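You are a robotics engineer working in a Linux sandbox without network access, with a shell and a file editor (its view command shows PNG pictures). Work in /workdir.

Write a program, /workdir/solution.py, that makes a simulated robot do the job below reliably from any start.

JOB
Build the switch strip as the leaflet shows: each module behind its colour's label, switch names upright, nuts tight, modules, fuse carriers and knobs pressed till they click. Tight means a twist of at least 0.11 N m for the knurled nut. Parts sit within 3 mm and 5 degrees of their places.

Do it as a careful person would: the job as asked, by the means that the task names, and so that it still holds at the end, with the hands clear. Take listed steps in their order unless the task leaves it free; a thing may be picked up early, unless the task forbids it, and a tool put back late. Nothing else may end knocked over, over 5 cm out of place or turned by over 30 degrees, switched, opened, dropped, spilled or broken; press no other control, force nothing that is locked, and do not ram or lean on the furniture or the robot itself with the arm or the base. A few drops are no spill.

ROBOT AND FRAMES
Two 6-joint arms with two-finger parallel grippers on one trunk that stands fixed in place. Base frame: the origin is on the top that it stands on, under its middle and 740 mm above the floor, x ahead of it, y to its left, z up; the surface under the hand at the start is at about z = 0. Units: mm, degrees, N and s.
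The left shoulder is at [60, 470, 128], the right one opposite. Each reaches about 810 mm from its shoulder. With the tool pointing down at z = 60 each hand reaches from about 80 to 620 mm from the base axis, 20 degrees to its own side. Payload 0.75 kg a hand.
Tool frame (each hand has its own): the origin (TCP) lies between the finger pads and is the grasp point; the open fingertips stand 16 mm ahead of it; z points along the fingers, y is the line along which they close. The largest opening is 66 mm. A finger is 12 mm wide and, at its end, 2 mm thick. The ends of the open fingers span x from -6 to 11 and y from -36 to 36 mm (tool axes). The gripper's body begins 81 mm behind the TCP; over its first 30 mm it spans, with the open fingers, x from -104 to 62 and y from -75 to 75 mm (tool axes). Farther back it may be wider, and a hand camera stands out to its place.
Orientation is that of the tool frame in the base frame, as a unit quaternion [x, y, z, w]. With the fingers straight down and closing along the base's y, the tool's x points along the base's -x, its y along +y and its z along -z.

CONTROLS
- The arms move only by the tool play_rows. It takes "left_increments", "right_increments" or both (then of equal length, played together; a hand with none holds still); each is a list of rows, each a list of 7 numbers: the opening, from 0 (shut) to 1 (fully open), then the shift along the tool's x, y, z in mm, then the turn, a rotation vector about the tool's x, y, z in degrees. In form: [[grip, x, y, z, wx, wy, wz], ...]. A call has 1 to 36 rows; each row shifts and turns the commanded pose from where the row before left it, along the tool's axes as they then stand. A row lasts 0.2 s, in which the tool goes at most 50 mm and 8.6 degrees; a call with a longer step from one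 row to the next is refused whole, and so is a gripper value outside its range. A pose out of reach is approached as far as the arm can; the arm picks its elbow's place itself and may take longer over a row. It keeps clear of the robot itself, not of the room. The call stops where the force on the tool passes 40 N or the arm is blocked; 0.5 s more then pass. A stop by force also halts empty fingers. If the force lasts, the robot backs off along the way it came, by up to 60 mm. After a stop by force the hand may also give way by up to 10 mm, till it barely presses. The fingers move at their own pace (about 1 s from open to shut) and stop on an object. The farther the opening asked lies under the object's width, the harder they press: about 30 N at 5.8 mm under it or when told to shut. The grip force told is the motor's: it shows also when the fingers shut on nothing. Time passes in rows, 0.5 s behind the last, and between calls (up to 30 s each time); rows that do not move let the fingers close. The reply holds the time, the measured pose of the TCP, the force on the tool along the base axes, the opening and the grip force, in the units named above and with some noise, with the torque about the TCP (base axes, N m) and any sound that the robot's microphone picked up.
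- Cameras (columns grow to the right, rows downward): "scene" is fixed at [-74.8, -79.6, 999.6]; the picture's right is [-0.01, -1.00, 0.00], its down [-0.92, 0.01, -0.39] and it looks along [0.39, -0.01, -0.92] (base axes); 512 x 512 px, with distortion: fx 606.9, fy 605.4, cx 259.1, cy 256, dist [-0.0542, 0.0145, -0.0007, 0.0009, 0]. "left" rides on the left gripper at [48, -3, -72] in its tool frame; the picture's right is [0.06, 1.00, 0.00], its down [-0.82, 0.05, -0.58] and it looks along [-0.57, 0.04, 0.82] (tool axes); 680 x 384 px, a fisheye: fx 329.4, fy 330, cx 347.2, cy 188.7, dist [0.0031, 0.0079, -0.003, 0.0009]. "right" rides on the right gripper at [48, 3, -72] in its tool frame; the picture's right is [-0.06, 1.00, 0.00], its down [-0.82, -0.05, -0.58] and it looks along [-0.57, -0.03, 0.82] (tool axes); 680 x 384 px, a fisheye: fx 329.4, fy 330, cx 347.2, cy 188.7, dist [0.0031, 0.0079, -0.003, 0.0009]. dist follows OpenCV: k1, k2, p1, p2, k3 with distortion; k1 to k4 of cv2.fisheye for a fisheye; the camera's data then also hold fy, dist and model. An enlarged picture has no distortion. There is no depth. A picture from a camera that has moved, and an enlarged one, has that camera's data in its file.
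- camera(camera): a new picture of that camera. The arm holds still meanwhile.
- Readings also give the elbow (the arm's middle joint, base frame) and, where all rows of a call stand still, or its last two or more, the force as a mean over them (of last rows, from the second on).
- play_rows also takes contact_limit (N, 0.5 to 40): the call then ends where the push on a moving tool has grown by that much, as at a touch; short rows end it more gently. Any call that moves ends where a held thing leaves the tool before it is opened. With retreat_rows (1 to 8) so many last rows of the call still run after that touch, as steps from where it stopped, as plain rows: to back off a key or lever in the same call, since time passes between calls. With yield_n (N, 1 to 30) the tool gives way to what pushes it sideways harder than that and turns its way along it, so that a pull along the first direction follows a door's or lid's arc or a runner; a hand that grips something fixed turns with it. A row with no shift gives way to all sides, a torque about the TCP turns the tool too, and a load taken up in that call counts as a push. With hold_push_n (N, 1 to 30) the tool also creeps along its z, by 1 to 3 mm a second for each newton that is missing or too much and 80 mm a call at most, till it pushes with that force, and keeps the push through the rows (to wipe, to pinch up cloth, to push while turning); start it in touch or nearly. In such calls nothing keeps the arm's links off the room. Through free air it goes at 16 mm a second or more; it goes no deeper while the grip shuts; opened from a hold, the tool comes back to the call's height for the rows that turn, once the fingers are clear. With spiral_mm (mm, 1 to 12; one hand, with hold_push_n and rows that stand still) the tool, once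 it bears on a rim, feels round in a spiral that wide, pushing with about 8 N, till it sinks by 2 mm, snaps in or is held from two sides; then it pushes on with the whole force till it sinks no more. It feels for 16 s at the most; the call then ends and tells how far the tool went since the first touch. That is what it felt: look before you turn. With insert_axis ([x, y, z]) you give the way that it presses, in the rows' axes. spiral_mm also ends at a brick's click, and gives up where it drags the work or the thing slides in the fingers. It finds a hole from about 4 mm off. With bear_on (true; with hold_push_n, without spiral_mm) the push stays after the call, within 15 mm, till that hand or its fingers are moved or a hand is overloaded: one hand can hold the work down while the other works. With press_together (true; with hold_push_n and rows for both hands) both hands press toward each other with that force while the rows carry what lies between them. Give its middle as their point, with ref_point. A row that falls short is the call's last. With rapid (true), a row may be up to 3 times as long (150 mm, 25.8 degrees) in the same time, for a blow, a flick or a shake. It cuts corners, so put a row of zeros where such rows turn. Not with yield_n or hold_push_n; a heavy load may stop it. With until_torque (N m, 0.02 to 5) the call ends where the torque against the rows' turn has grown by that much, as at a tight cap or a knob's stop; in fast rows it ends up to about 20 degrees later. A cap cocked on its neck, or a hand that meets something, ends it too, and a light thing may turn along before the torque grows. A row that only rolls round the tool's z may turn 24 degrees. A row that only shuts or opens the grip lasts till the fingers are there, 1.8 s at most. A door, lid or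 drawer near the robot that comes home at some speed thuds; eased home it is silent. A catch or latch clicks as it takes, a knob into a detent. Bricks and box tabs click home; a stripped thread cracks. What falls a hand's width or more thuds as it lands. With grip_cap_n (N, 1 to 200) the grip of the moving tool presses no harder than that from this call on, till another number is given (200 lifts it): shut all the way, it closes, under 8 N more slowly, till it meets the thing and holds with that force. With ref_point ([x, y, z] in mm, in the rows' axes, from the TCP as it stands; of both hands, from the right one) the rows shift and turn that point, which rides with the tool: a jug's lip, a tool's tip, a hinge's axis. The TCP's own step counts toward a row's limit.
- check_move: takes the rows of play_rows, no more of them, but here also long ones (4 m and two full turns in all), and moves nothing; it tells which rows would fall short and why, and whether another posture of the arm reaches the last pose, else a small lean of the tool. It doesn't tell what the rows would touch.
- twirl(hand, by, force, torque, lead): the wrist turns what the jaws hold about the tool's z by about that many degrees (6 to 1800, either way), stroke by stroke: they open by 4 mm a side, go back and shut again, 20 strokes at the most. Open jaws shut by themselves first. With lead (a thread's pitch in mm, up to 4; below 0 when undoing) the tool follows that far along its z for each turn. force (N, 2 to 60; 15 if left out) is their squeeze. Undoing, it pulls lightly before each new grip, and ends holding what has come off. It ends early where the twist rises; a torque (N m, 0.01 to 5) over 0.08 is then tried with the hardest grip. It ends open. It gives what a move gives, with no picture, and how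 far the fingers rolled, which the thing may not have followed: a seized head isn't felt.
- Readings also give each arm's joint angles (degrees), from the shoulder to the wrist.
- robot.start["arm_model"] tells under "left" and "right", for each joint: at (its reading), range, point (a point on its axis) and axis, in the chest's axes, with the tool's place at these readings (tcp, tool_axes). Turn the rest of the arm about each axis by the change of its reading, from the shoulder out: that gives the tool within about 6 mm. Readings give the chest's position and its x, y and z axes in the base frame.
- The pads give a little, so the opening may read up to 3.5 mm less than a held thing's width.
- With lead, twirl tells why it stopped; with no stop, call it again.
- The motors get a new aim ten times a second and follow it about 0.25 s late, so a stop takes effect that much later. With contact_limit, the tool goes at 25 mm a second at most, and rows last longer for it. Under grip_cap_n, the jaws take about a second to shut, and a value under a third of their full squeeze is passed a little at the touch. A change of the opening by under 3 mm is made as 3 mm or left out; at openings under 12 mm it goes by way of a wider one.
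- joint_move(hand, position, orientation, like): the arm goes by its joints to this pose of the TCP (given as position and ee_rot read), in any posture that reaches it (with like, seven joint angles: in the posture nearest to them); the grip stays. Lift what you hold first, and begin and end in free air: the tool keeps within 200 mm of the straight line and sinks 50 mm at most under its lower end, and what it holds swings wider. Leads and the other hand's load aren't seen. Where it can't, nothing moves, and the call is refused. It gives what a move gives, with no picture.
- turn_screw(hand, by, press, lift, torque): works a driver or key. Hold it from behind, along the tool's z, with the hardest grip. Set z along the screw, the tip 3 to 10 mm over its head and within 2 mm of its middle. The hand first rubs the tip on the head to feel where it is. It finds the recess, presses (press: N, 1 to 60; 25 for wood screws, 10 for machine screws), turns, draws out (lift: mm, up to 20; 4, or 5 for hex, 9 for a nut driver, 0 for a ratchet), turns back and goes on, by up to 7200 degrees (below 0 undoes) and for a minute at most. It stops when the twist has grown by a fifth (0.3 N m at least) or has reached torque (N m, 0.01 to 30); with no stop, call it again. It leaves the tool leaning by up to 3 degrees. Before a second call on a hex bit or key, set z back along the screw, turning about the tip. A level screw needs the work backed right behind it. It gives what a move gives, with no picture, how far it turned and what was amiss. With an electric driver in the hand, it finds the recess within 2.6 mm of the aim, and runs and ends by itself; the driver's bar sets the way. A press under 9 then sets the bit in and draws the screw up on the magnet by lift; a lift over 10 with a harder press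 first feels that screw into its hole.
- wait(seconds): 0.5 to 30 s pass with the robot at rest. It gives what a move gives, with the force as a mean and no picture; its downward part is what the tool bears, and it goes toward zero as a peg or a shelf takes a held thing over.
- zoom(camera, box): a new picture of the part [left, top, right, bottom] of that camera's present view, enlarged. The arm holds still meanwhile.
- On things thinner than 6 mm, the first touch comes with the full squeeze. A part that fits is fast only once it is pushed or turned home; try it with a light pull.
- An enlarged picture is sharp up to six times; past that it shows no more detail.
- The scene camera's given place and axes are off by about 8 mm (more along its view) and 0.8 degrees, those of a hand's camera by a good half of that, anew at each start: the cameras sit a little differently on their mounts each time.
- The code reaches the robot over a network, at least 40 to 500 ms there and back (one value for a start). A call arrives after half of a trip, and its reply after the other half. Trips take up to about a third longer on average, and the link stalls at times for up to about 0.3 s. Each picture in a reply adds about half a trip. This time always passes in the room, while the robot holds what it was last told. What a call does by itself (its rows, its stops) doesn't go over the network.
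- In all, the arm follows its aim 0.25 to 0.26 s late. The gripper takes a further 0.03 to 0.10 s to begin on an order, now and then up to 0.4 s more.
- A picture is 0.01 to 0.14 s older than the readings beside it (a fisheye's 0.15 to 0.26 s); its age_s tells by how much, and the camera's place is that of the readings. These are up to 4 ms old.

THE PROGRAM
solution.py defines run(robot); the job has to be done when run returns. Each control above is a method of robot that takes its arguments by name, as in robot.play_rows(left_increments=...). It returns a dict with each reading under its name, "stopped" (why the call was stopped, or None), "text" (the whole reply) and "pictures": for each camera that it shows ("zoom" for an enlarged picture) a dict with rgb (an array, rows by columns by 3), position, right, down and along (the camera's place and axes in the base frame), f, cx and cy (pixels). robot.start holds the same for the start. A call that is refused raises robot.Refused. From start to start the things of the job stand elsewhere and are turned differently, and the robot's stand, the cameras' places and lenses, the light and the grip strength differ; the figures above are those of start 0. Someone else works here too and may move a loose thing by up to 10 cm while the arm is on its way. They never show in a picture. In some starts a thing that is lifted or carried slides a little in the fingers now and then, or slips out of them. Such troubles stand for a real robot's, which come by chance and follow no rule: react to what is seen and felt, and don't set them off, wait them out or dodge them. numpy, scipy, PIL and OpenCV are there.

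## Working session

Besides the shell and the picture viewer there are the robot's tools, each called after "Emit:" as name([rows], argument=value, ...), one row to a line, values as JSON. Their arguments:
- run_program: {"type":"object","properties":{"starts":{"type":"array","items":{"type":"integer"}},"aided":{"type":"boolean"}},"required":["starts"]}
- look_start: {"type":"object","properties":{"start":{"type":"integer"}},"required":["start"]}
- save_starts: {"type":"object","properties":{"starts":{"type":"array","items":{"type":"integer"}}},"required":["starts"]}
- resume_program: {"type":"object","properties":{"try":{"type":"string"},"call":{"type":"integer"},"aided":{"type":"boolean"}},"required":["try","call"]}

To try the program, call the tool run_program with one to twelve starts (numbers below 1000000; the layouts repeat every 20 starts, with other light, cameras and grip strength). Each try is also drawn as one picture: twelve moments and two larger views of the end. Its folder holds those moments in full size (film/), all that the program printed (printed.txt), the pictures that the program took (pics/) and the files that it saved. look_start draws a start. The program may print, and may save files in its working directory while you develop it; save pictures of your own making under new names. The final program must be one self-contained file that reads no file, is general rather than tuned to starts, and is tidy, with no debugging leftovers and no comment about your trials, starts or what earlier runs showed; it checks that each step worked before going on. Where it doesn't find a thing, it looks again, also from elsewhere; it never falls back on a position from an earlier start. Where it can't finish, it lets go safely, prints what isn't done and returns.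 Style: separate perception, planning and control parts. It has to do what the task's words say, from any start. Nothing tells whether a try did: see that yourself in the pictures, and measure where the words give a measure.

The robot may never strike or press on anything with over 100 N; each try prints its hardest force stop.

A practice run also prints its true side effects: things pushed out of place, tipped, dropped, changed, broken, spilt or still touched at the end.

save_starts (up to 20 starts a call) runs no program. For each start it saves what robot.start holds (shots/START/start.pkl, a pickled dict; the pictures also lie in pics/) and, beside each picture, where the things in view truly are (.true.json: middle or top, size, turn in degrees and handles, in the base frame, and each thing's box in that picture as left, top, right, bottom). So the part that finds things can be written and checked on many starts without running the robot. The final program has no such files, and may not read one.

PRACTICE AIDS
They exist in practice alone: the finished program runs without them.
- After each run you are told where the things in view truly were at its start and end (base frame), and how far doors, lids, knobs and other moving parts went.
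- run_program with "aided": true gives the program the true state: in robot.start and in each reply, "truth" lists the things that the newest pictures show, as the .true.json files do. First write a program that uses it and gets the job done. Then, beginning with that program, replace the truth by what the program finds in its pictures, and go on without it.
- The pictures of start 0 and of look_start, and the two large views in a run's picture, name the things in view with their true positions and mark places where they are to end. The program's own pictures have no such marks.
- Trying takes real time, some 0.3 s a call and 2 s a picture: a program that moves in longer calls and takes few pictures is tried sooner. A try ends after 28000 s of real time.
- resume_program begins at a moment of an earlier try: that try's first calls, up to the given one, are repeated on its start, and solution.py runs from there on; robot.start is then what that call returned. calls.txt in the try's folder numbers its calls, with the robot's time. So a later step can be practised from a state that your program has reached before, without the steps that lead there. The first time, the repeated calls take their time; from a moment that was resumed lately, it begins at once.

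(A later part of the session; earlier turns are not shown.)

View /workdir/tmp/sc0.png

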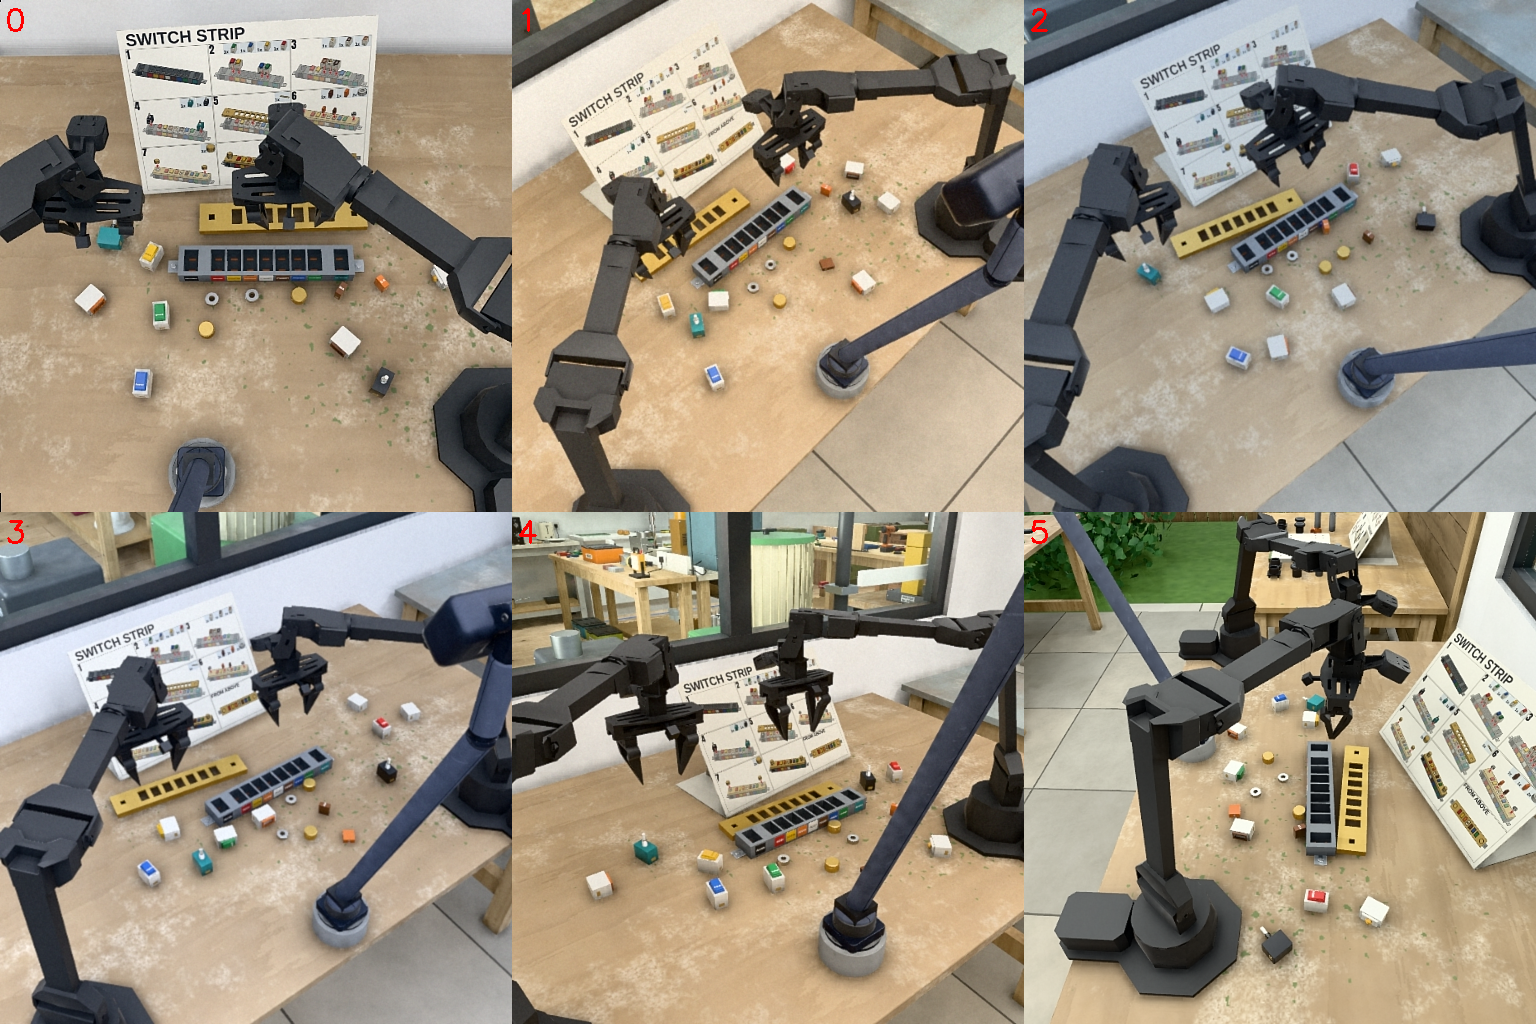

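View /workdir/tmp/sc1.png

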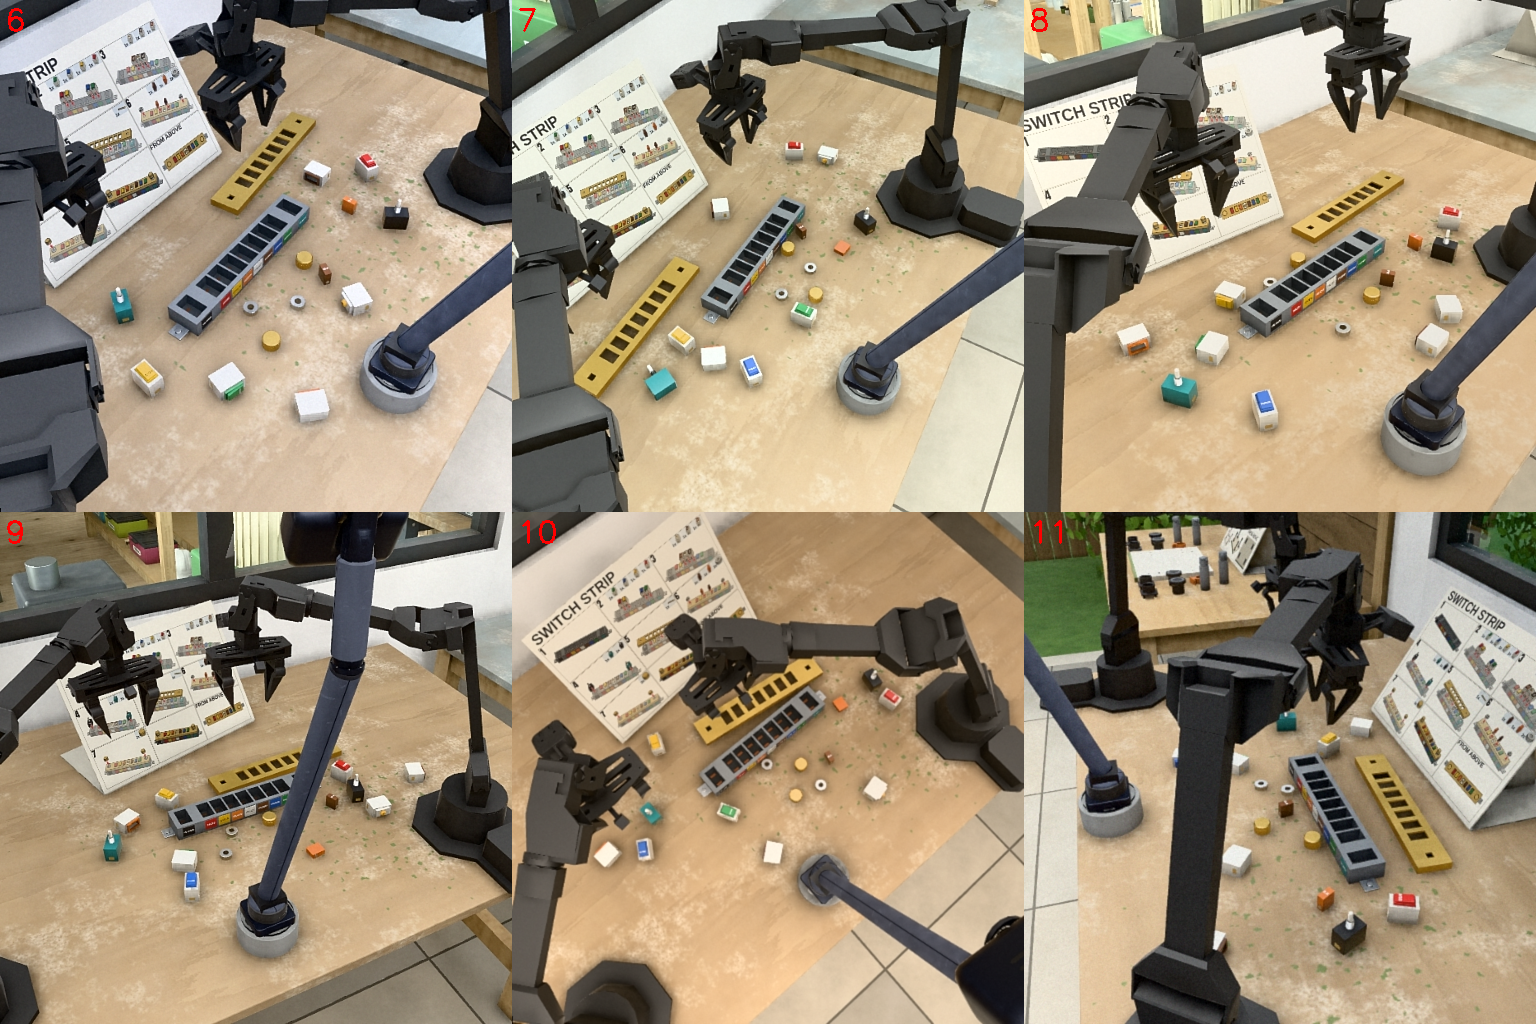

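View /workdir/tmp/sc2.png

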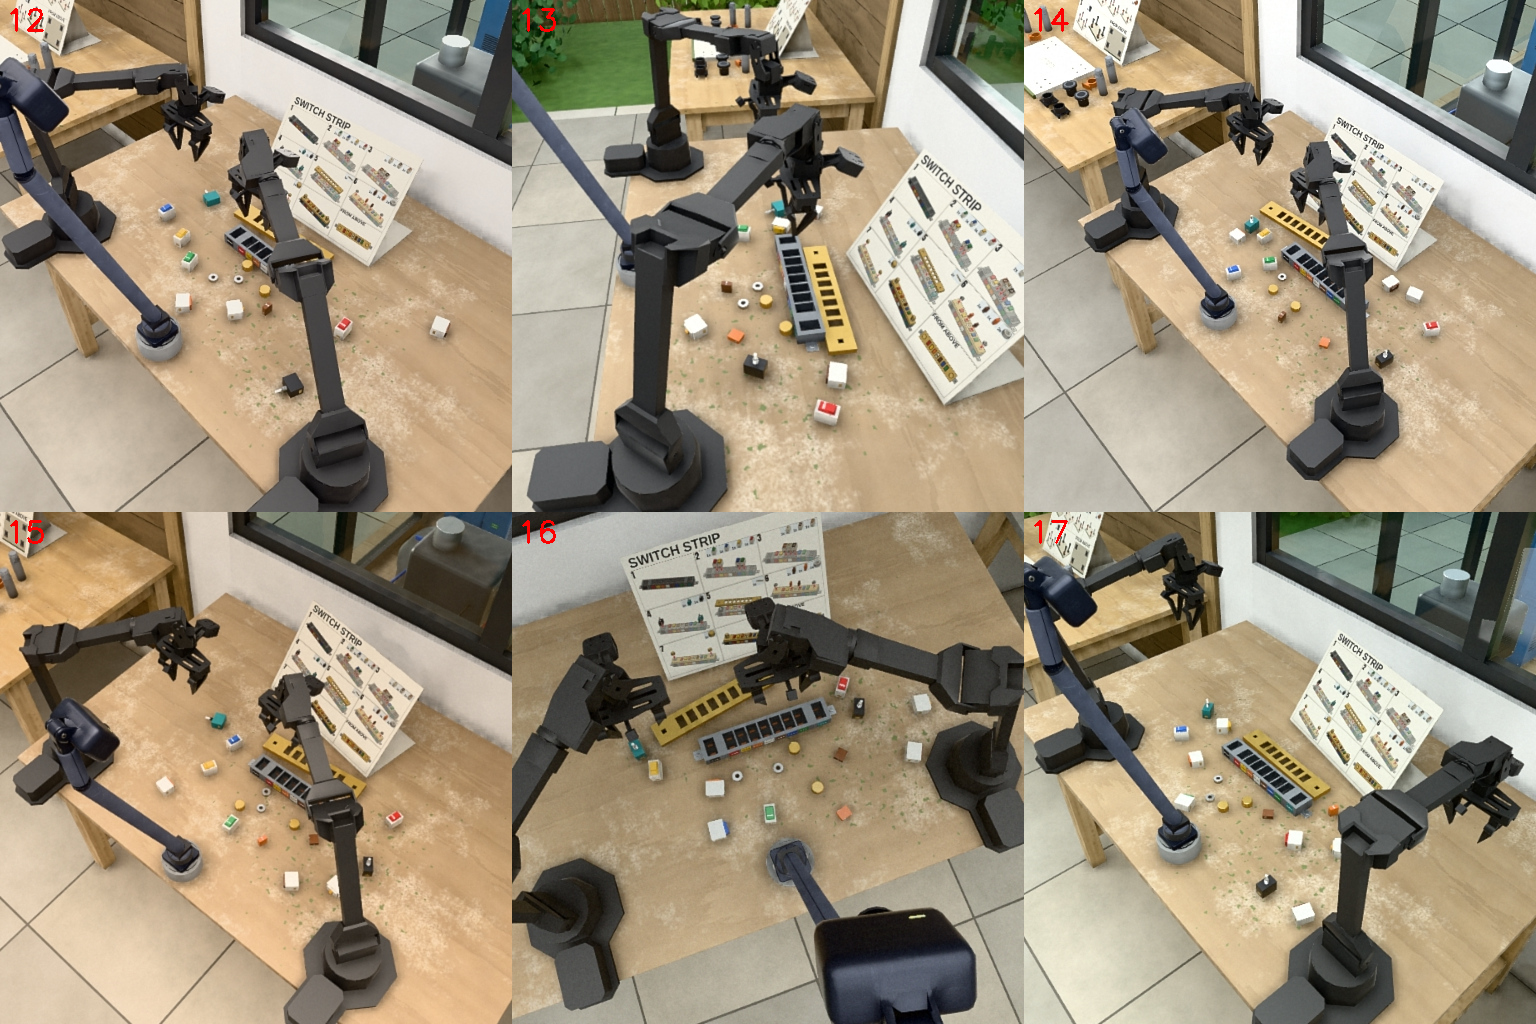

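```bash
cd /workdir; python3 -c "
import json, collections
d=collections.defaultdict(list)
for i in range(20):
    seen={}
    for c in ['scene','left','right']:
        t=json.load(open(f'shots/{i}/pics/000_{c}.true.json'))
        for th in t['things']:
            seen[(th['name'],tuple(th['centre']))]=th
    for (n,c),th in seen.items():
        d[n].append((i,[int(x) for x in c],int(th['yaw']),th['tilt']))
        ks=set(th)-{'name','centre','size','yaw','tilt','foot_top_z','box'}
        if ks: print(th)
for n,v in d.items():
    print(n,len(v))
    print('   ',' '.join(f'{i}:{c[0]},{c[1]},{c[2]}/{y}/{t}' for i,c,y,t in v))
"
cat > solution.py <<'E'
import numpy as np, cv2
def run(robot):
    print([a for a in dir(robot) if not a.startswith('_')])
    print(robot.start.get('truth'))
    rows=[[1,0,25,0,0,0,0]]*12
    r=robot.play_rows(left_increments=rows,right_increments=[[1,0,-25,0,0,0,0]]*12)
    print(r['text']); print(r.keys(), r['pictures'].keys())
    r=robot.camera(camera='scene')
    print(r['text']); print(r.keys())
    for box in ([110,10,250,110],[200,30,300,100],[280,20,380,100],[120,90,220,200],[205,85,305,185],[285,80,385,180],[160,230,270,300],[260,230,370,300],[190,190,380,250]):
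        r=robot.zoom(camera='scene',box=box)
        p=r['pictures']['zoom']
        print({k:(v if k!='rgb' else v.shape) for k,v in p.items()})
    print(r['text'])
    print(r.get('truth'))
E
```

```text
brass fascia 20
    0:446,-132,7/-89/0 1:454,-6,7/88/0 2:437,-6,7/-99/0 3:472,59,7/-99/0 4:368,-152,7/-90/0 5:375,-146,7/-96/0 6:419,-285,7/96/0 7:404,88,7/-89/0 8:412,-386,7/-88/0 9:389,-220,7/93/0 10:382,-158,7/83/0 11:467,-112,7/86/0 12:448,63,7/-85/0 13:410,-136,7/-92/0 14:393,94,7/-83/0 15:447,-73,7/94/0 16:405,43,7/-79/0 17:377,59,7/-91/0 18:443,32,7/93/0 19:449,-168,7/-75/0
red switch module 20
    0:432,-339,20/-100/0 1:443,-294,12/-180/90 2:389,-298,20/-127/0 3:345,-424,20/-94/0 4:328,-454,20/-116/0 5:291,-409,20/-98/0 6:249,-363,20/-118/0 7:381,-456,20/-61/0 8:232,-458,20/-66/0 9:297,-328,20/-67/0 10:191,-370,20/-78/0 11:369,-331,20/-115/0 12:325,-262,20/-81/0 13:343,-414,20/-118/0 14:392,-421,20/-123/0 15:436,-341,20/-107/0 16:341,-256,20/-126/0 17:212,-161,12/132/90 18:410,-403,20/-55/0 19:300,-403,12/-107/90
yellow switch module 20
    0:363,101,20/-115/0 1:344,149,20/-112/0 2:302,136,12/-5/90 3:371,145,12/76/90 4:290,80,20/-52/0 5:281,106,12/-5/90 6:276,205,20/-100/0 7:310,87,20/-99/0 8:373,-16,12/108/90 9:375,37,20/-55/0 10:442,79,20/-110/0 11:414,87,20/-61/0 12:238,225,20/-78/0 13:345,104,12/-118/90 14:279,137,20/-90/0 15:252,138,20/-117/0 16:294,214,20/-102/0 17:340,284,12/-38/90 18:333,61,20/-97/0 19:243,109,20/-99/0
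blue switch module 20
    0:139,102,20/-93/0 1:160,182,20/-109/0 2:170,167,20/-59/0 3:289,233,20/-84/0 4:211,111,20/-99/0 5:200,170,20/-65/0 6:333,294,20/-99/0 7:176,77,20/-127/0 8:168,110,20/-120/0 9:135,78,20/-113/0 10:278,232,20/-119/0 11:140,127,12/-111/90 12:268,333,20/-94/0 13:150,178,20/-115/0 14:118,85,20/-112/0 15:361,142,20/-107/0 16:118,120,12/-95/90 17:224,327,20/-123/0 18:209,92,20/-99/0 19:313,188,20/-123/0
green switch module 20
    0:254,78,20/-85/0 1:284,61,12/-41/90 2:231,34,20/-73/0 3:281,61,12/165/90 4:188,9,20/-102/0 5:109,-86,12/-21/90 6:184,144,12/162/90 7:152,-65,20/-87/0 8:308,81,12/22/90 9:207,63,12/-32/90 10:226,54,20/-61/0 11:233,88,12/42/90 12:199,143,20/-68/0 13:245,84,20/-107/0 14:220,43,20/-123/0 15:156,-24,20/-87/0 16:113,5,20/-103/0 17:87,105,12/27/90 18:254,16,12/-158/90 19:219,-65,20/-58/0
white pilot lamp 20
    0:327,-411,12/113/90 1:200,-383,12/-92/90 2:373,-407,12/165/90 3:352,-533,12/-105/90 4:81,-310,12/49/90 5:387,-426,12/-121/90 6:116,-85,12/58/90 7:309,-484,12/97/90 8:99,-236,12/-136/90 9:169,-336,12/173/90 10:64,-208,12/-167/90 11:170,-167,12/140/90 12:184,-50,12/-33/90 13:120,-190,12/-152/90 14:455,-311,12/19/90 15:190,-335,12/173/90 16:238,-420,12/-100/90 17:279,-247,12/134/90 18:495,-493,12/-159/90 19:398,-422,12/-173/90
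orange fuse holder 20
    0:284,201,12/50/90 1:103,-179,12/-99/90 2:144,94,12/67/90 3:284,-35,12/-2/90 4:353,265,12/87/90 5:96,56,12/57/90 6:74,105,12/135/90 7:246,85,12/127/90 8:400,148,12/-17/90 9:355,126,12/26/90 10:322,297,12/-172/90 11:507,143,12/-125/90 12:107,49,12/141/90 13:441,152,12/57/90 14:222,196,12/-177/90 15:136,193,12/169/90 16:210,100,12/164/90 17:196,218,12/-22/90 18:73,-82,12/152/90 19:502,221,12/-45/90
brown fuse holder 20
    0:206,-229,12/-44/90 1:318,-395,12/-57/90 2:155,-78,12/82/90 3:457,-449,12/97/90 4:221,-426,12/9/90 5:144,-253,12/78/90 6:318,-300,12/-89/90 7:431,-217,12/-141/90 8:83,-155,12/-177/90 9:229,-470,12/67/90 10:106,40,12/-141/90 11:105,-317,12/144/90 12:496,-411,12/108/90 13:379,-340,12/-18/90 14:431,-240,12/84/90 15:133,-240,12/-50/90 16:136,-352,12/62/90 17:94,-323,12/-111/90 18:503,-400,12/-81/90 19:317,-272,12/177/90
black dimmer module 20
    0:138,-285,30/-119/0 1:259,-317,30/-101/0 2:199,-350,12/-41/90 3:228,-331,30/-94/0 4:338,-373,30/-115/0 5:218,-480,12/132/90 6:146,-278,30/-57/0 7:147,-329,30/-114/0 8:187,-364,30/-74/0 9:232,-320,30/-105/0 10:250,-372,30/-101/0 11:282,-350,30/-67/0 12:125,-282,12/162/90 13:232,-303,30/-118/0 14:228,-404,30/-99/0 15:283,-364,30/-54/0 16:277,-272,30/-113/0 17:78,-223,30/-92/0 18:273,-406,30/-76/0 19:193,-355,12/136/90
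teal dimmer module 20
    0:415,177,12/-7/90 1:268,133,30/-122/0 2:432,220,30/-67/0 3:254,134,30/-94/0 4:389,163,30/-74/0 5:283,187,12/143/90 6:390,135,30/-124/0 7:307,164,12/-22/90 8:272,166,30/-65/0 9:292,174,30/-117/0 10:328,178,30/-88/0 11:362,200,30/-101/0 12:404,312,12/75/90 13:342,174,12/-164/90 14:282,201,30/-85/0 15:391,244,12/111/90 16:355,239,30/-82/0 17:344,368,30/-54/0 18:326,172,12/66/90 19:420,127,30/-79/0
orange fuse carrier 20
    0:311,-299,14/-55/0 1:324,-304,14/-77/0 2:309,-152,14/-116/0 3:144,-147,6/-36/90 4:215,-335,14/-66/0 5:121,-198,6/96/90 6:226,-260,14/-91/0 7:162,-251,6/83/90 8:240,-351,14/-93/0 9:127,-165,6/96/90 10:256,-284,6/-9/90 11:275,-282,14/-63/0 12:327,-196,14/-106/0 13:202,-218,6/-38/90 14:154,-259,6/29/90 15:174,-116,14/-106/0 16:61,-150,6/105/90 17:350,-156,14/-106/0 18:343,-382,6/-83/90 19:221,-248,14/-78/0
brown fuse carrier 20
    0:298,-228,14/-125/0 1:190,-163,6/62/90 2:233,-211,14/-83/0 3:227,-150,14/-56/0 4:113,-154,6/82/90 5:259,-254,14/-65/0 6:179,-101,14/-124/0 7:252,-244,14/-116/0 8:215,-229,14/-65/0 9:226,-261,14/-68/0 10:180,-181,14/-103/0 11:280,-73,14/-83/0 12:240,-99,14/-89/0 13:194,-88,14/-106/0 14:121,-126,14/-77/0 15:264,-212,6/43/90 16:189,-194,6/-49/90 17:223,-55,6/135/90 18:239,-263,14/-81/0 19:288,-200,14/-88/0
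knurled nut 40
    0:287,-6,5/-113/0 0:293,-75,5/-108/0 1:257,-11,5/112/0 1:272,-76,5/-92/0 2:300,12,5/-83/0 2:296,-51,5/-99/0 3:226,-40,5/-87/0 3:293,-113,5/-108/0 4:230,-44,5/-68/0 4:201,-196,5/-97/0 5:160,-145,5/-114/0 5:219,-99,5/-78/0 6:237,18,5/-92/0 6:185,-34,5/-57/0 7:194,-174,5/-102/0 7:212,-92,5/-100/0 8:353,-91,5/-78/0 8:197,-88,5/-66/0 9:193,-12,5/-73/0 9:244,-47,5/73/0 10:148,-129,5/-88/0 10:256,-73,5/-60/0 11:260,15,5/-92/0 11:301,-13,5/-88/0 12:213,68,5/-57/0 12:256,21,5/-130/0 13:225,-135,5/-103/0 13:262,-90,5/-108/0 14:340,-123,5/-69/0 14:219,-13,5/-129/0 15:297,-27,5/-108/0 15:249,-49,5/76/0 16:221,44,5/-77/0 16:208,-49,5/-161/0 17:145,81,5/-76/0 17:201,123,5/-105/0 18:225,-96,5/-92/0 18:310,-84,5/-98/0 19:273,25,5/-73/0 19:282,-53,5/-117/0
dimmer knob 40
    0:292,-156,9/-111/0 0:231,2,9/-82/0 1:281,-143,9/-66/0 1:195,-27,9/-61/0 2:237,-144,9/79/0 2:231,-90,9/-78/0 3:304,-172,9/-80/0 3:195,-88,9/-69/0 4:252,-192,9/-138/0 4:163,-106,9/128/0 5:257,-201,9/-97/0 5:181,-36,9/-113/0 6:223,-110,9/-92/0 6:177,50,9/-87/0 7:254,-194,9/-117/0 7:155,-120,9/-115/0 8:361,-168,9/179/0 8:210,-180,9/-92/0 9:241,-127,9/-78/0 9:161,-113,9/-109/0 10:208,-127,9/-163/0 10:165,-74,9/-114/0 11:232,-99,9/-103/0 11:299,-154,9/-95/0 12:276,-52,9/-82/0 12:302,39,9/-92/0 13:305,-215,9/-85/0 13:274,-138,9/-69/0 14:175,-120,9/-104/0 14:168,-33,9/76/0 15:265,-148,9/-112/0 15:219,0,9/-170/0 16:239,-99,9/-105/0 16:134,-115,9/93/0 17:207,8,9/74/0 17:151,33,9/-68/0 18:290,-185,9/-118/0 18:237,-205,9/67/0 19:287,-130,9/-171/0 19:173,-158,9/34/0
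```

Emit:
run_program(starts=[0], aided=true)

```text
start 0: the program ran to its end; ended at 8 s after 11 calls; force stops 0; side effects: none; picture: runs/003_start0/film.png
truly, at the start (base frame, mm): brass fascia middle [446.0, -132.0, 7.0], turned -89.0 degrees; red switch module middle [432.0, -339.0, 20.0], turned -100.0 degrees; yellow switch module middle [363.0, 101.0, 20.0], turned -115.0 degrees; blue switch module middle [139.0, 102.0, 20.0], turned -93.0 degrees; green switch module middle [254.0, 78.0, 20.0], turned -85.0 degrees; white pilot lamp middle [327.0, -411.0, 12.0], turned 113.0 degrees; orange fuse holder middle [284.0, 201.0, 12.0], turned 50.0 degrees; brown fuse holder middle [206.0, -229.0, 12.0], turned -44.0 degrees; black dimmer module middle [138.0, -285.0, 30.0], turned -119.0 degrees; teal dimmer module middle [415.0, 177.0, 12.0], turned -7.0 degrees; orange fuse carrier middle [311.0, -299.0, 14.0], turned -55.0 degrees; brown fuse carrier middle [298.0, -228.0, 14.0], turned -125.0 degrees; knurled nut middle [287.0, -6.0, 5.0], turned -113.0 degrees; knurled nut middle [293.0, -75.0, 5.0], turned -108.0 degrees; dimmer knob middle [292.0, -156.0, 9.0], turned -111.0 degrees; dimmer knob middle [231.0, 2.0, 9.0], turned -82.0 degrees
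truly, at the end (base frame, mm): brass fascia middle [446.0, -132.0, 7.0], turned -89.0 degrees; red switch module middle [432.0, -339.0, 20.0], turned -100.0 degrees; yellow switch module middle [363.0, 101.0, 20.0], turned -115.0 degrees; blue switch module middle [139.0, 102.0, 20.0], turned -93.0 degrees; green switch module middle [254.0, 78.0, 20.0], turned -85.0 degrees; white pilot lamp middle [327.0, -411.0, 12.0], turned 113.0 degrees; orange fuse holder middle [284.0, 201.0, 12.0], turned 50.0 degrees; brown fuse holder middle [206.0, -229.0, 12.0], turned -44.0 degrees; black dimmer module middle [138.0, -285.0, 30.0], turned -119.0 degrees; teal dimmer module middle [415.0, 177.0, 12.0], turned -7.0 degrees; orange fuse carrier middle [311.0, -299.0, 14.0], turned -55.0 degrees; brown fuse carrier middle [298.0, -228.0, 14.0], turned -125.0 degrees; knurled nut middle [287.0, -6.0, 5.0], turned -113.0 degrees; knurled nut middle [293.0, -75.0, 5.0], turned -108.0 degrees; dimmer knob middle [292.0, -156.0, 9.0], turned -111.0 degrees; dimmer knob middle [231.0, 2.0, 9.0], turned -82.0 degrees
   ]), 'down': array([-0.92  ,  0.0132, -0.3918]), 'along': array([ 0.3917, -0.0056, -0.9201]), 'f': 1632.3, 'cx': 186.0, 'cy': 353.2, 'age_s': 0.076, 'rgb': (512, 512, 3)}
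2.69 times; it has an f, cx and cy of its own
[{'name': 'brass fascia', 'centre': [446.0, -132.0, 7.0], 'size': [304.0, 56.0, 13.0], 'yaw': -89.0, 'tilt': 0, 'foot_top_z': [0.0, 13.0]}, {'name': 'red switch module', 'centre': [432.0, -339.0, 20.0], 'size': [24.0, 40.0, 41.0], 'yaw': -100.0, 'tilt': 0, 'foot_top_z': [0.0, 41.0]}, {'name': 'yellow switch module', 'centre': [363.0, 101.0, 20.0], 'size': [24.0, 40.0, 41.0], 'yaw': -115.0, 'tilt': 0, 'foot_top_z': [0.0, 41.0]}, {'name': 'blue switch module', 'centre': [139.0, 102.0, 20.0], 'size': [24.0, 40.0, 41.0], 'yaw': -93.0, 'tilt': 0, 'foot_top_z': [0.0, 41.0]}, {'name': 'green switch module', 'centre': [254.0, 78.0, 20.0], 'size': [24.0, 40.0, 41.0], 'yaw': -85.0, 'tilt': 0, 'foot_top_z': [0.0, 41.0]}, {'name': 'white pilot lamp', 'centre': [327.0, -411.0, 12.0], 'size': [24.0, 40.0, 40.0], 'yaw': 113.0, 'tilt': 90, 'foot_top_z': [0.0, 24.0]}, {'name': 'orange fuse holder', 'centre': [284.0, 201.0, 12.0], 'size': [24.0, 40.0, 36.0], 'yaw': 50.0, 'tilt': 90, 'foot_top_z': [0.0, 24.0]}, {'name': 'brown fuse holder', 'centre': [206.0, -229.0, 12.0], 'size': [24.0, 40.0, 36.0], 'yaw': -44.0, 'tilt': 90, 'foot_top_z': [0.0, 24.0]}, {'name': 'black dimmer module', 'centre': [138.0, -285.0, 30.0], 'size': [24.0, 40.0, 59.0], 'yaw': -119.0, 'tilt': 0, 'foot_top_z': [0.0, 59.0]}, {'name': 'teal dimmer module', 'centre': [415.0, 177.0, 12.0], 'size': [24.0, 40.0, 59.0], 'yaw': -7.0, 'tilt': 90, 'foot_top_z': [0.0, 24.0]}, {'name': 'orange fuse carrier', 'centre': [311.0, -299.0, 14.0], 'size': [11.0, 23.0, 27.0], 'yaw': -55.0, 'tilt': 0, 'foot_top_z': [0.0, 27.0]}, {'name': 'brown fuse carrier', 'centre': [298.0, -228.0, 14.0], 'size': [11.0, 23.0, 27.0], 'yaw': -125.0, 'tilt': 0, 'foot_top_z': [0.0, 27.0]}, {'name': 'knurled nut',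 'centre': [287.0, -6.0, 5.0], 'size': [23.0, 23.0, 10.0], 'yaw': -113.0, 'tilt': 0, 'foot_top_z': [0.0, 10.0]}, {'name': 'knurled nut', 'centre': [293.0, -75.0, 5.0], 'size': [23.0, 23.0, 10.0], 'yaw': -108.0, 'tilt': 0, 'foot_top_z': [0.0, 10.0]}, {'name': 'dimmer knob', 'centre': [292.0, -156.0, 9.0], 'size': [27.0, 27.0, 18.0], 'yaw': -111.0, 'tilt': 0, 'foot_top_z': [0.0, 18.0]}, {'name': 'dimmer knob', 'centre': [231.0, 2.0, 9.0], 'size': [27.0, 27.0, 18.0], 'yaw': -82.0, 'tilt': 0, 'foot_top_z': [0.0, 18.0]}]
```

```bash
cd /workdir; ls -R runs/003_start0 | head -70; cut -c1-1500 runs/003_start0/printed.txt | head -70; cat runs/003_start0/calls.txt
```

```text
runs/003_start0:
calls.txt
film
film.png
pics
printed.txt
solution.py

runs/003_start0/film:
00_0s.png
01_0s.png
02_0s.png
03_4s.png
04_4s.png
05_4s.png
06_4s.png
07_4s.png
08_4s.png
09_8s.png
10_8s.png
11_8s.png

runs/003_start0/pics:
000_left.json
000_left.png
000_right.json
000_right.png
000_scene.json
000_scene.png
002_scene.json
002_scene.png
003_zoom.json
003_zoom.png
004_zoom.json
004_zoom.png
005_zoom.json
005_zoom.png
006_zoom.json
006_zoom.png
007_zoom.json
007_zoom.png
008_zoom.json
008_zoom.png
009_zoom.json
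009_zoom.png
010_zoom.json
010_zoom.png
011_zoom.json
011_zoom.png
['Refused', 'start']
[{'name': 'brass fascia', 'centre': [446.0, -132.0, 7.0], 'size': [304.0, 56.0, 13.0], 'yaw': -89.0, 'tilt': 0, 'foot_top_z': [0.0, 13.0]}, {'name': 'red switch module', 'centre': [432.0, -339.0, 20.0], 'size': [24.0, 40.0, 41.0], 'yaw': -100.0, 'tilt': 0, 'foot_top_z': [0.0, 41.0]}, {'name': 'yellow switch module', 'centre': [363.0, 101.0, 20.0], 'size': [24.0, 40.0, 41.0], 'yaw': -115.0, 'tilt': 0, 'foot_top_z': [0.0, 41.0]}, {'name': 'blue switch module', 'centre': [139.0, 102.0, 20.0], 'size': [24.0, 40.0, 41.0], 'yaw': -93.0, 'tilt': 0, 'foot_top_z': [0.0, 41.0]}, {'name': 'green switch module', 'centre': [254.0, 78.0, 20.0], 'size': [24.0, 40.0, 41.0], 'yaw': -85.0, 'tilt': 0, 'foot_top_z': [0.0, 41.0]}, {'name': 'white pilot lamp', 'centre': [327.0, -411.0, 12.0], 'size': [24.0, 40.0, 40.0], 'yaw': 113.0, 'tilt': 90, 'foot_top_z': [0.0, 24.0]}, {'name': 'orange fuse holder', 'centre': [284.0, 201.0, 12.0], 'size': [24.0, 40.0, 36.0], 'yaw': 50.0, 'tilt': 90, 'foot_top_z': [0.0, 24.0]}, {'name': 'brown fuse holder', 'centre': [206.0, -229.0, 12.0], 'size': [24.0, 40.0, 36.0], 'yaw': -44.0, 'tilt': 90, 'foot_top_z': [0.0, 24.0]}, {'name': 'black dimmer module', 'centre': [138.0, -285.0, 30.0], 'size': [24.0, 40.0, 59.0], 'yaw': -119.0, 'tilt': 0, 'foot_top_z': [0.0, 59.0]}, {'name': 'teal dimmer module', 'centre': [415.0, 177.0, 12.0], 'size': [24.0, 40.0, 59.0], 'yaw': -7.0, 'tilt': 90, 'foot_top_z': [0.0, 24.0]}, {'name': 'orange fuse carrier', 'centre': [311.0, -299.0
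clock: 3.1
left_position: [323.5, 449.1, 220.3]
left_ee_rot: [0.003, 1.0, 0.0, -0.007]
left_ft_force: [6.7, -0.4, 3.0]
left_ft_torque: [-0.08, -0.04, 0.1]
left_opening: 66.0
left_gripper_force: 0.0
left_joint angles: [4.5, -17.3, 0.0, 109.6, 0.0, 88.6, 4.2]
left_elbow: [28.1, 473.2, 431.9]
right_position: [331.1, -423.4, 220.9]
right_ee_rot: [-0.003, 1.0, -0.002, -0.008]
right_ft_force: [6.6, 2.0, 3.8]
right_ft_torque: [0.02, 0.09, -0.12]
right_opening: 66.0
right_gripper_force: 0.0
right_joint angles: [9.8, -15.2, 0.0, 107.5, 0.0, 88.6, 9.4]
right_elbow: [39.0, -474.0, 433.2]
left joints allow a turn about the tool's z of: [170.0, -170.0]
right joints allow a turn about the tool's z of: [160.0, -180.0]
chest position: [0.1, 0.1, 128.0]
chest axes: [[1.0, 0.0, 0.0], [0.0, 1.0, 0.0], [0.0, 0.0, 1.0]]
dict_keys(['stopped', 'text', 'clock', 'left_position', 'left_ee_rot', 'left_ft_force', 'left_ft_torque', 'left_opening', 'left_gripper_force', 'left_joint angles', 'left_elbow', 'right_position', 'right_ee_rot', 'right_ft_force', 'right_ft_torque', 'right_opening', 'right_gripper_force', 'right_joint angles', 'right_elbow', "left joints allow a turn about the tool's z of", "right joints allow a turn about the tool's z of", 'chest position', 'chest axes', 'truth', 'pictures']) dict_keys([])
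taken
dict_keys(['stopped', 'text', 'taken', 'truth', 'pictures'])
{'position': array([-74.8, -79.6, 999.6]), 'right': array([-0.0144, -0.9999,  0.    ]), 'down': array([-0.92  ,  0.0132, -0.3918]), 'along': array([ 0.3917, -0.0056, -0.9201]), 'f': 2191.0, 'cx': 545.0, 'cy': 953.6, 'age_s': 0.066, 'rgb': (512, 512, 3)}
{'position': array([-74.8, -79.6, 999.6]), 'right': array([-0.0144, -0.9999,  0.    ]), 'down': array([-0.92  ,  0.0132, -0.3918]), 'along': array([ 0.3917, -0.0056, -0.9201]), 'f': 3085.4, 'cx': 302.9, 'cy': 1234.8, 'age_s': 0.097, 'rgb': (512, 512, 3)}
{'position': array([-74.8, -79.6, 999.6]), 'right': array([-0.0144, -0.9999,  0.    ]), 'down': array([-0.92  ,  0.0132, -0.3918]), 'along': array([ 0.3917, -0.0056, -0.9201]), 'f': 3077.8, 'cx': -106.4, 'cy': 1258.8, 'age_s': 0.071, 'rgb': (512, 512, 3)}
{'position': array([-74.8, -79.6, 999.6]), 'right': array([-0.0144, -0.9999,  0.    ]), 'down': array([-0.92  ,  0.0132, -0.3918]), 'along': array([ 0.3917, -0.0056, -0.9201]), 'f': 2790.3, 'cx': 667.9, 'cy': 770.0, 'age_s': 0.063, 'rgb': (512, 512, 3)}
{'position': array([-74.8, -79.6, 999.6]), 'right': array([-0.0144, -0.9999,  0.    ]), 'down': array([-0.92  ,  0.0132, -0.3918]), 'along': array([ 0.3917, -0.0056, -0.9201]), 'f': 3080.3, 'cx': 277.0, 'cy': 873.5, 'age_s': 0.104, 'rgb': (512, 512, 3)}
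{'position': array([-74.8, -79.6, 999.6]), 'right': array([-0.0144, -0.9999,  0.    ]), 'down': array([-0.92  ,  0.0132, -0.3918]), 'along': array([ 0.3917, -0.0056, -0.9201]), 'f': 3067.8, 'cx': -129.5, 'cy': 897.0, 'age_s': 0.062, 'rgb': (512, 512, 3)}
{'position': array([-74.8, -79.6, 999.6]), 'right': array([-0.0144, -0.9999,  0.    ]), 'down': array([-0.92  ,  0.0132, -0.3918]), 'along': array([ 0.3917, -0.0056, -0.9201]), 'f': 2819.5, 'cx': 461.3, 'cy': 213.7, 'age_s': 0.083, 'rgb': (512, 512, 3)}
{'position': array([-74.8, -79.6, 999.6]), 'right': array([-0.0144, -0.9999,  0.    ]), 'down': array([-0.92  ,  0.0132, -0.3918]), 'along': array([ 0.3917, -0.0056, -0.9201]), 'f': 2819.5, 'cx': -4.3, 'cy': 213.7, 'age_s': 0.094, 'rgb': (512, 512, 3)}
{'position': array([-74.8, -79.6, 999.6]), 'right': array([-0.0144, -0.9999,  0.    ]), 'down': array([-0.92  ,  0.0132, -0.3918]), 'along': array([ 0.3917, -0.0056, -0.9201]), 'f': 1632.3, 'cx': 186.0, 'cy': 353.2, 'age_s': 0.076, 'rgb': (512, 512, 3)}
2.69 times; it has an f, cx and cy of its own
[{'name': 'brass fascia', 'centre': [446.0, -132.0, 7.0], 'size': [304.0, 56.0, 13.0], 'yaw': -89.0, 'tilt': 0, 'foot_top_z': [0.0, 13.0]}, {'name': 'red switch module', 'centre': [432.0, -339.0, 20.0], 'size': [24.0, 40.0, 41.0], 'yaw': -100.0, 'tilt': 0, 'foot_top_z': [0.0, 41.0]}, {'name': 'yellow switch module', 'centre': [363.0, 101.0, 20.0], 'size': [24.0, 40.0, 41.0], 'yaw': -115.0, 'tilt': 0, 'foot_top_z': [0.0, 41.0]}, {'name': 'blue switch module', 'centre': [139.0, 102.0, 20.0], 'size': [24.0, 40.0, 41.0], 'yaw': -93.0, 'tilt': 0, 'foot_top_z': [0.0, 41.0]}, {'name': 'green switch module', 'centre': [254.0, 78.0, 20.0], 'size': [24.0, 40.0, 41.0], 'yaw': -85.0, 'tilt': 0, 'foot_top_z': [0.0, 41.0]}, {'name': 'white pilot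 lamp', 'centre': [327.0, -411.0, 12.0], 'size': [24.0, 40.0, 40.0], 'yaw': 113.0, 'tilt': 90, 'foot_top_z': [0.0, 24.0]}, {'name': 'orange fuse holder', 'centre': [284.0, 201.0, 12.0], 'size': [24.0, 40.0, 36.0], 'yaw': 50.0, 'tilt': 90, 'foot_top_z': [0.0, 24.0]}, {'name': 'brown fuse holder', 'centre': [206.0, -229.0, 12.0], 'size': [24.0, 40.0, 36.0], 'yaw': -44.0, 'tilt': 90, 'foot_top_z': [0.0, 24.0]}, {'name': 'black dimmer module', 'centre': [138.0, -285.0, 30.0], 'size': [24.0, 40.0, 59.0], 'yaw': -119.0, 'tilt': 0, 'foot_top_z': [0.0, 59.0]}, {'name': 'teal dimmer module', 'centre': [415.0, 177.0, 12.0], 'size': [24.0, 40.0, 59.0], 'yaw': -7.0, 'tilt': 90, 'foot_top_z': [0.0, 24.0]}, {'name': 'orange fuse carrier', 'centre': [311.0, -299.0
1 3.1 s play_rows
2 3.6 s camera
3 4.2 s zoom
4 4.7 s zoom
5 5.2 s zoom
6 5.6 s zoom
7 6.1 s zoom
8 6.7 s zoom
9 7.2 s zoom
10 7.7 s zoom
11 8.1 s zoom
```

View /workdir/runs/003_start0/film.png

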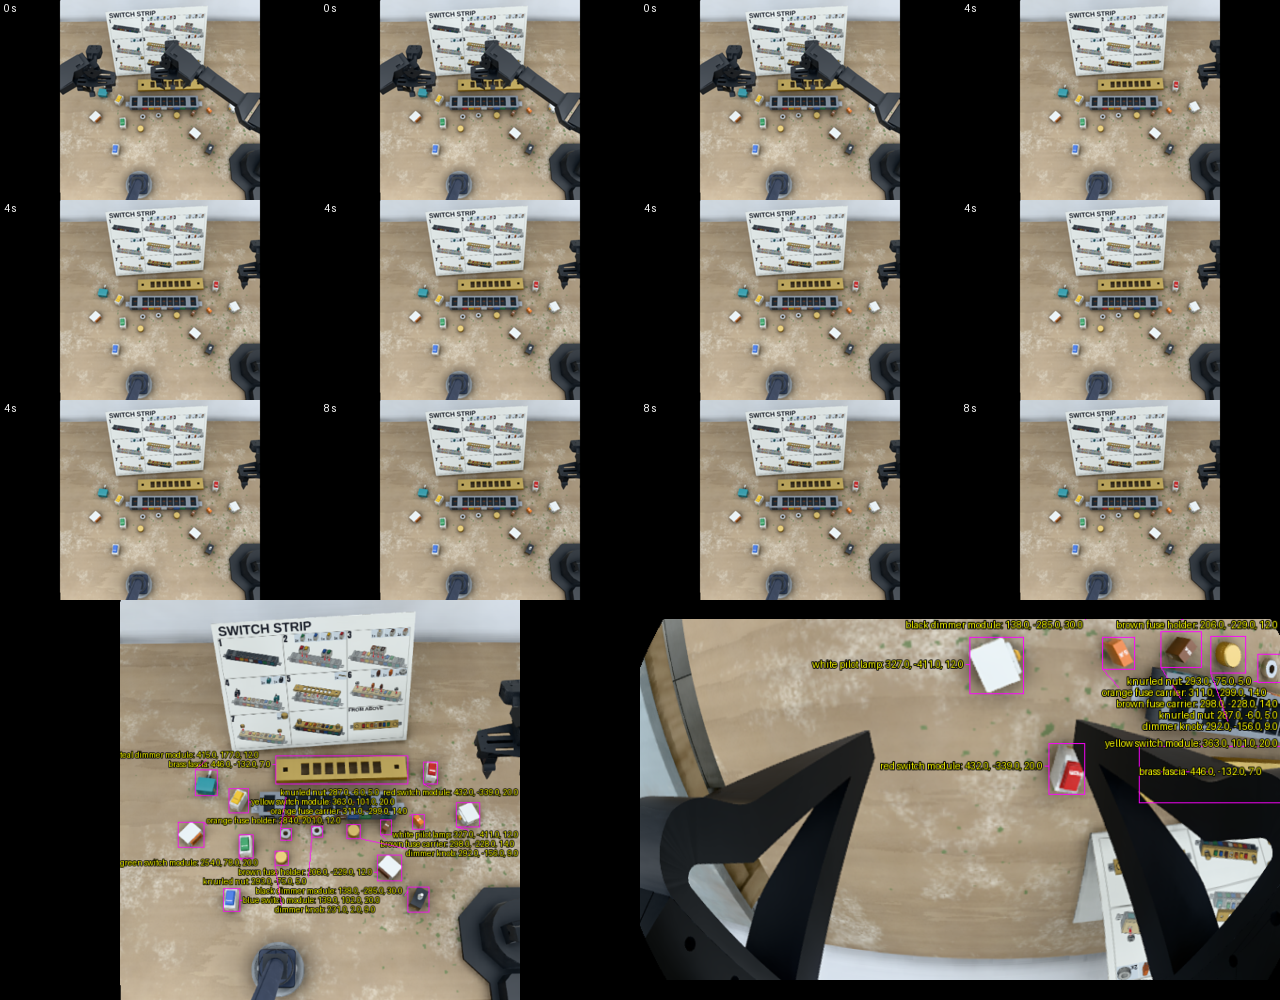

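```bash
cd /workdir; cat > mont.py <<'E'
import sys, cv2, numpy as np
def mont(files, out, cols=3, w=None):
    ims=[cv2.imread(f) if isinstance(f,str) else f for f in files]
    if w: ims=[cv2.resize(i,(w,int(i.shape[0]*w/i.shape[1])),interpolation=cv2.INTER_AREA if w<i.shape[1] else cv2.INTER_CUBIC) for i in ims]
    H=max(i.shape[0] for i in ims); W=max(i.shape[1] for i in ims)
    rows=(len(ims)+cols-1)//cols
    o=np.zeros((rows*H,cols*W,3),np.uint8)
    for k,i in enumerate(ims):
        y,x=k//cols*H,k%cols*W
        o[y:y+i.shape[0],x:x+i.shape[1]]=i
        if isinstance(files[k],str):
            cv2.putText(o,files[k].split('/')[-1][:-4],(x+3,y+14),0,0.5,(0,0,255),1)
    cv2.imwrite(out,o)
if __name__=='__main__':
    mont(sys.argv[4:],sys.argv[1],int(sys.argv[2]),int(sys.argv[3]) or None)
E
python3 mont.py tmp/a.png 3 0 runs/003_start0/pics/00[3-9]_zoom.png runs/003_start0/pics/01*_zoom.png
```

```text
(no output)
```

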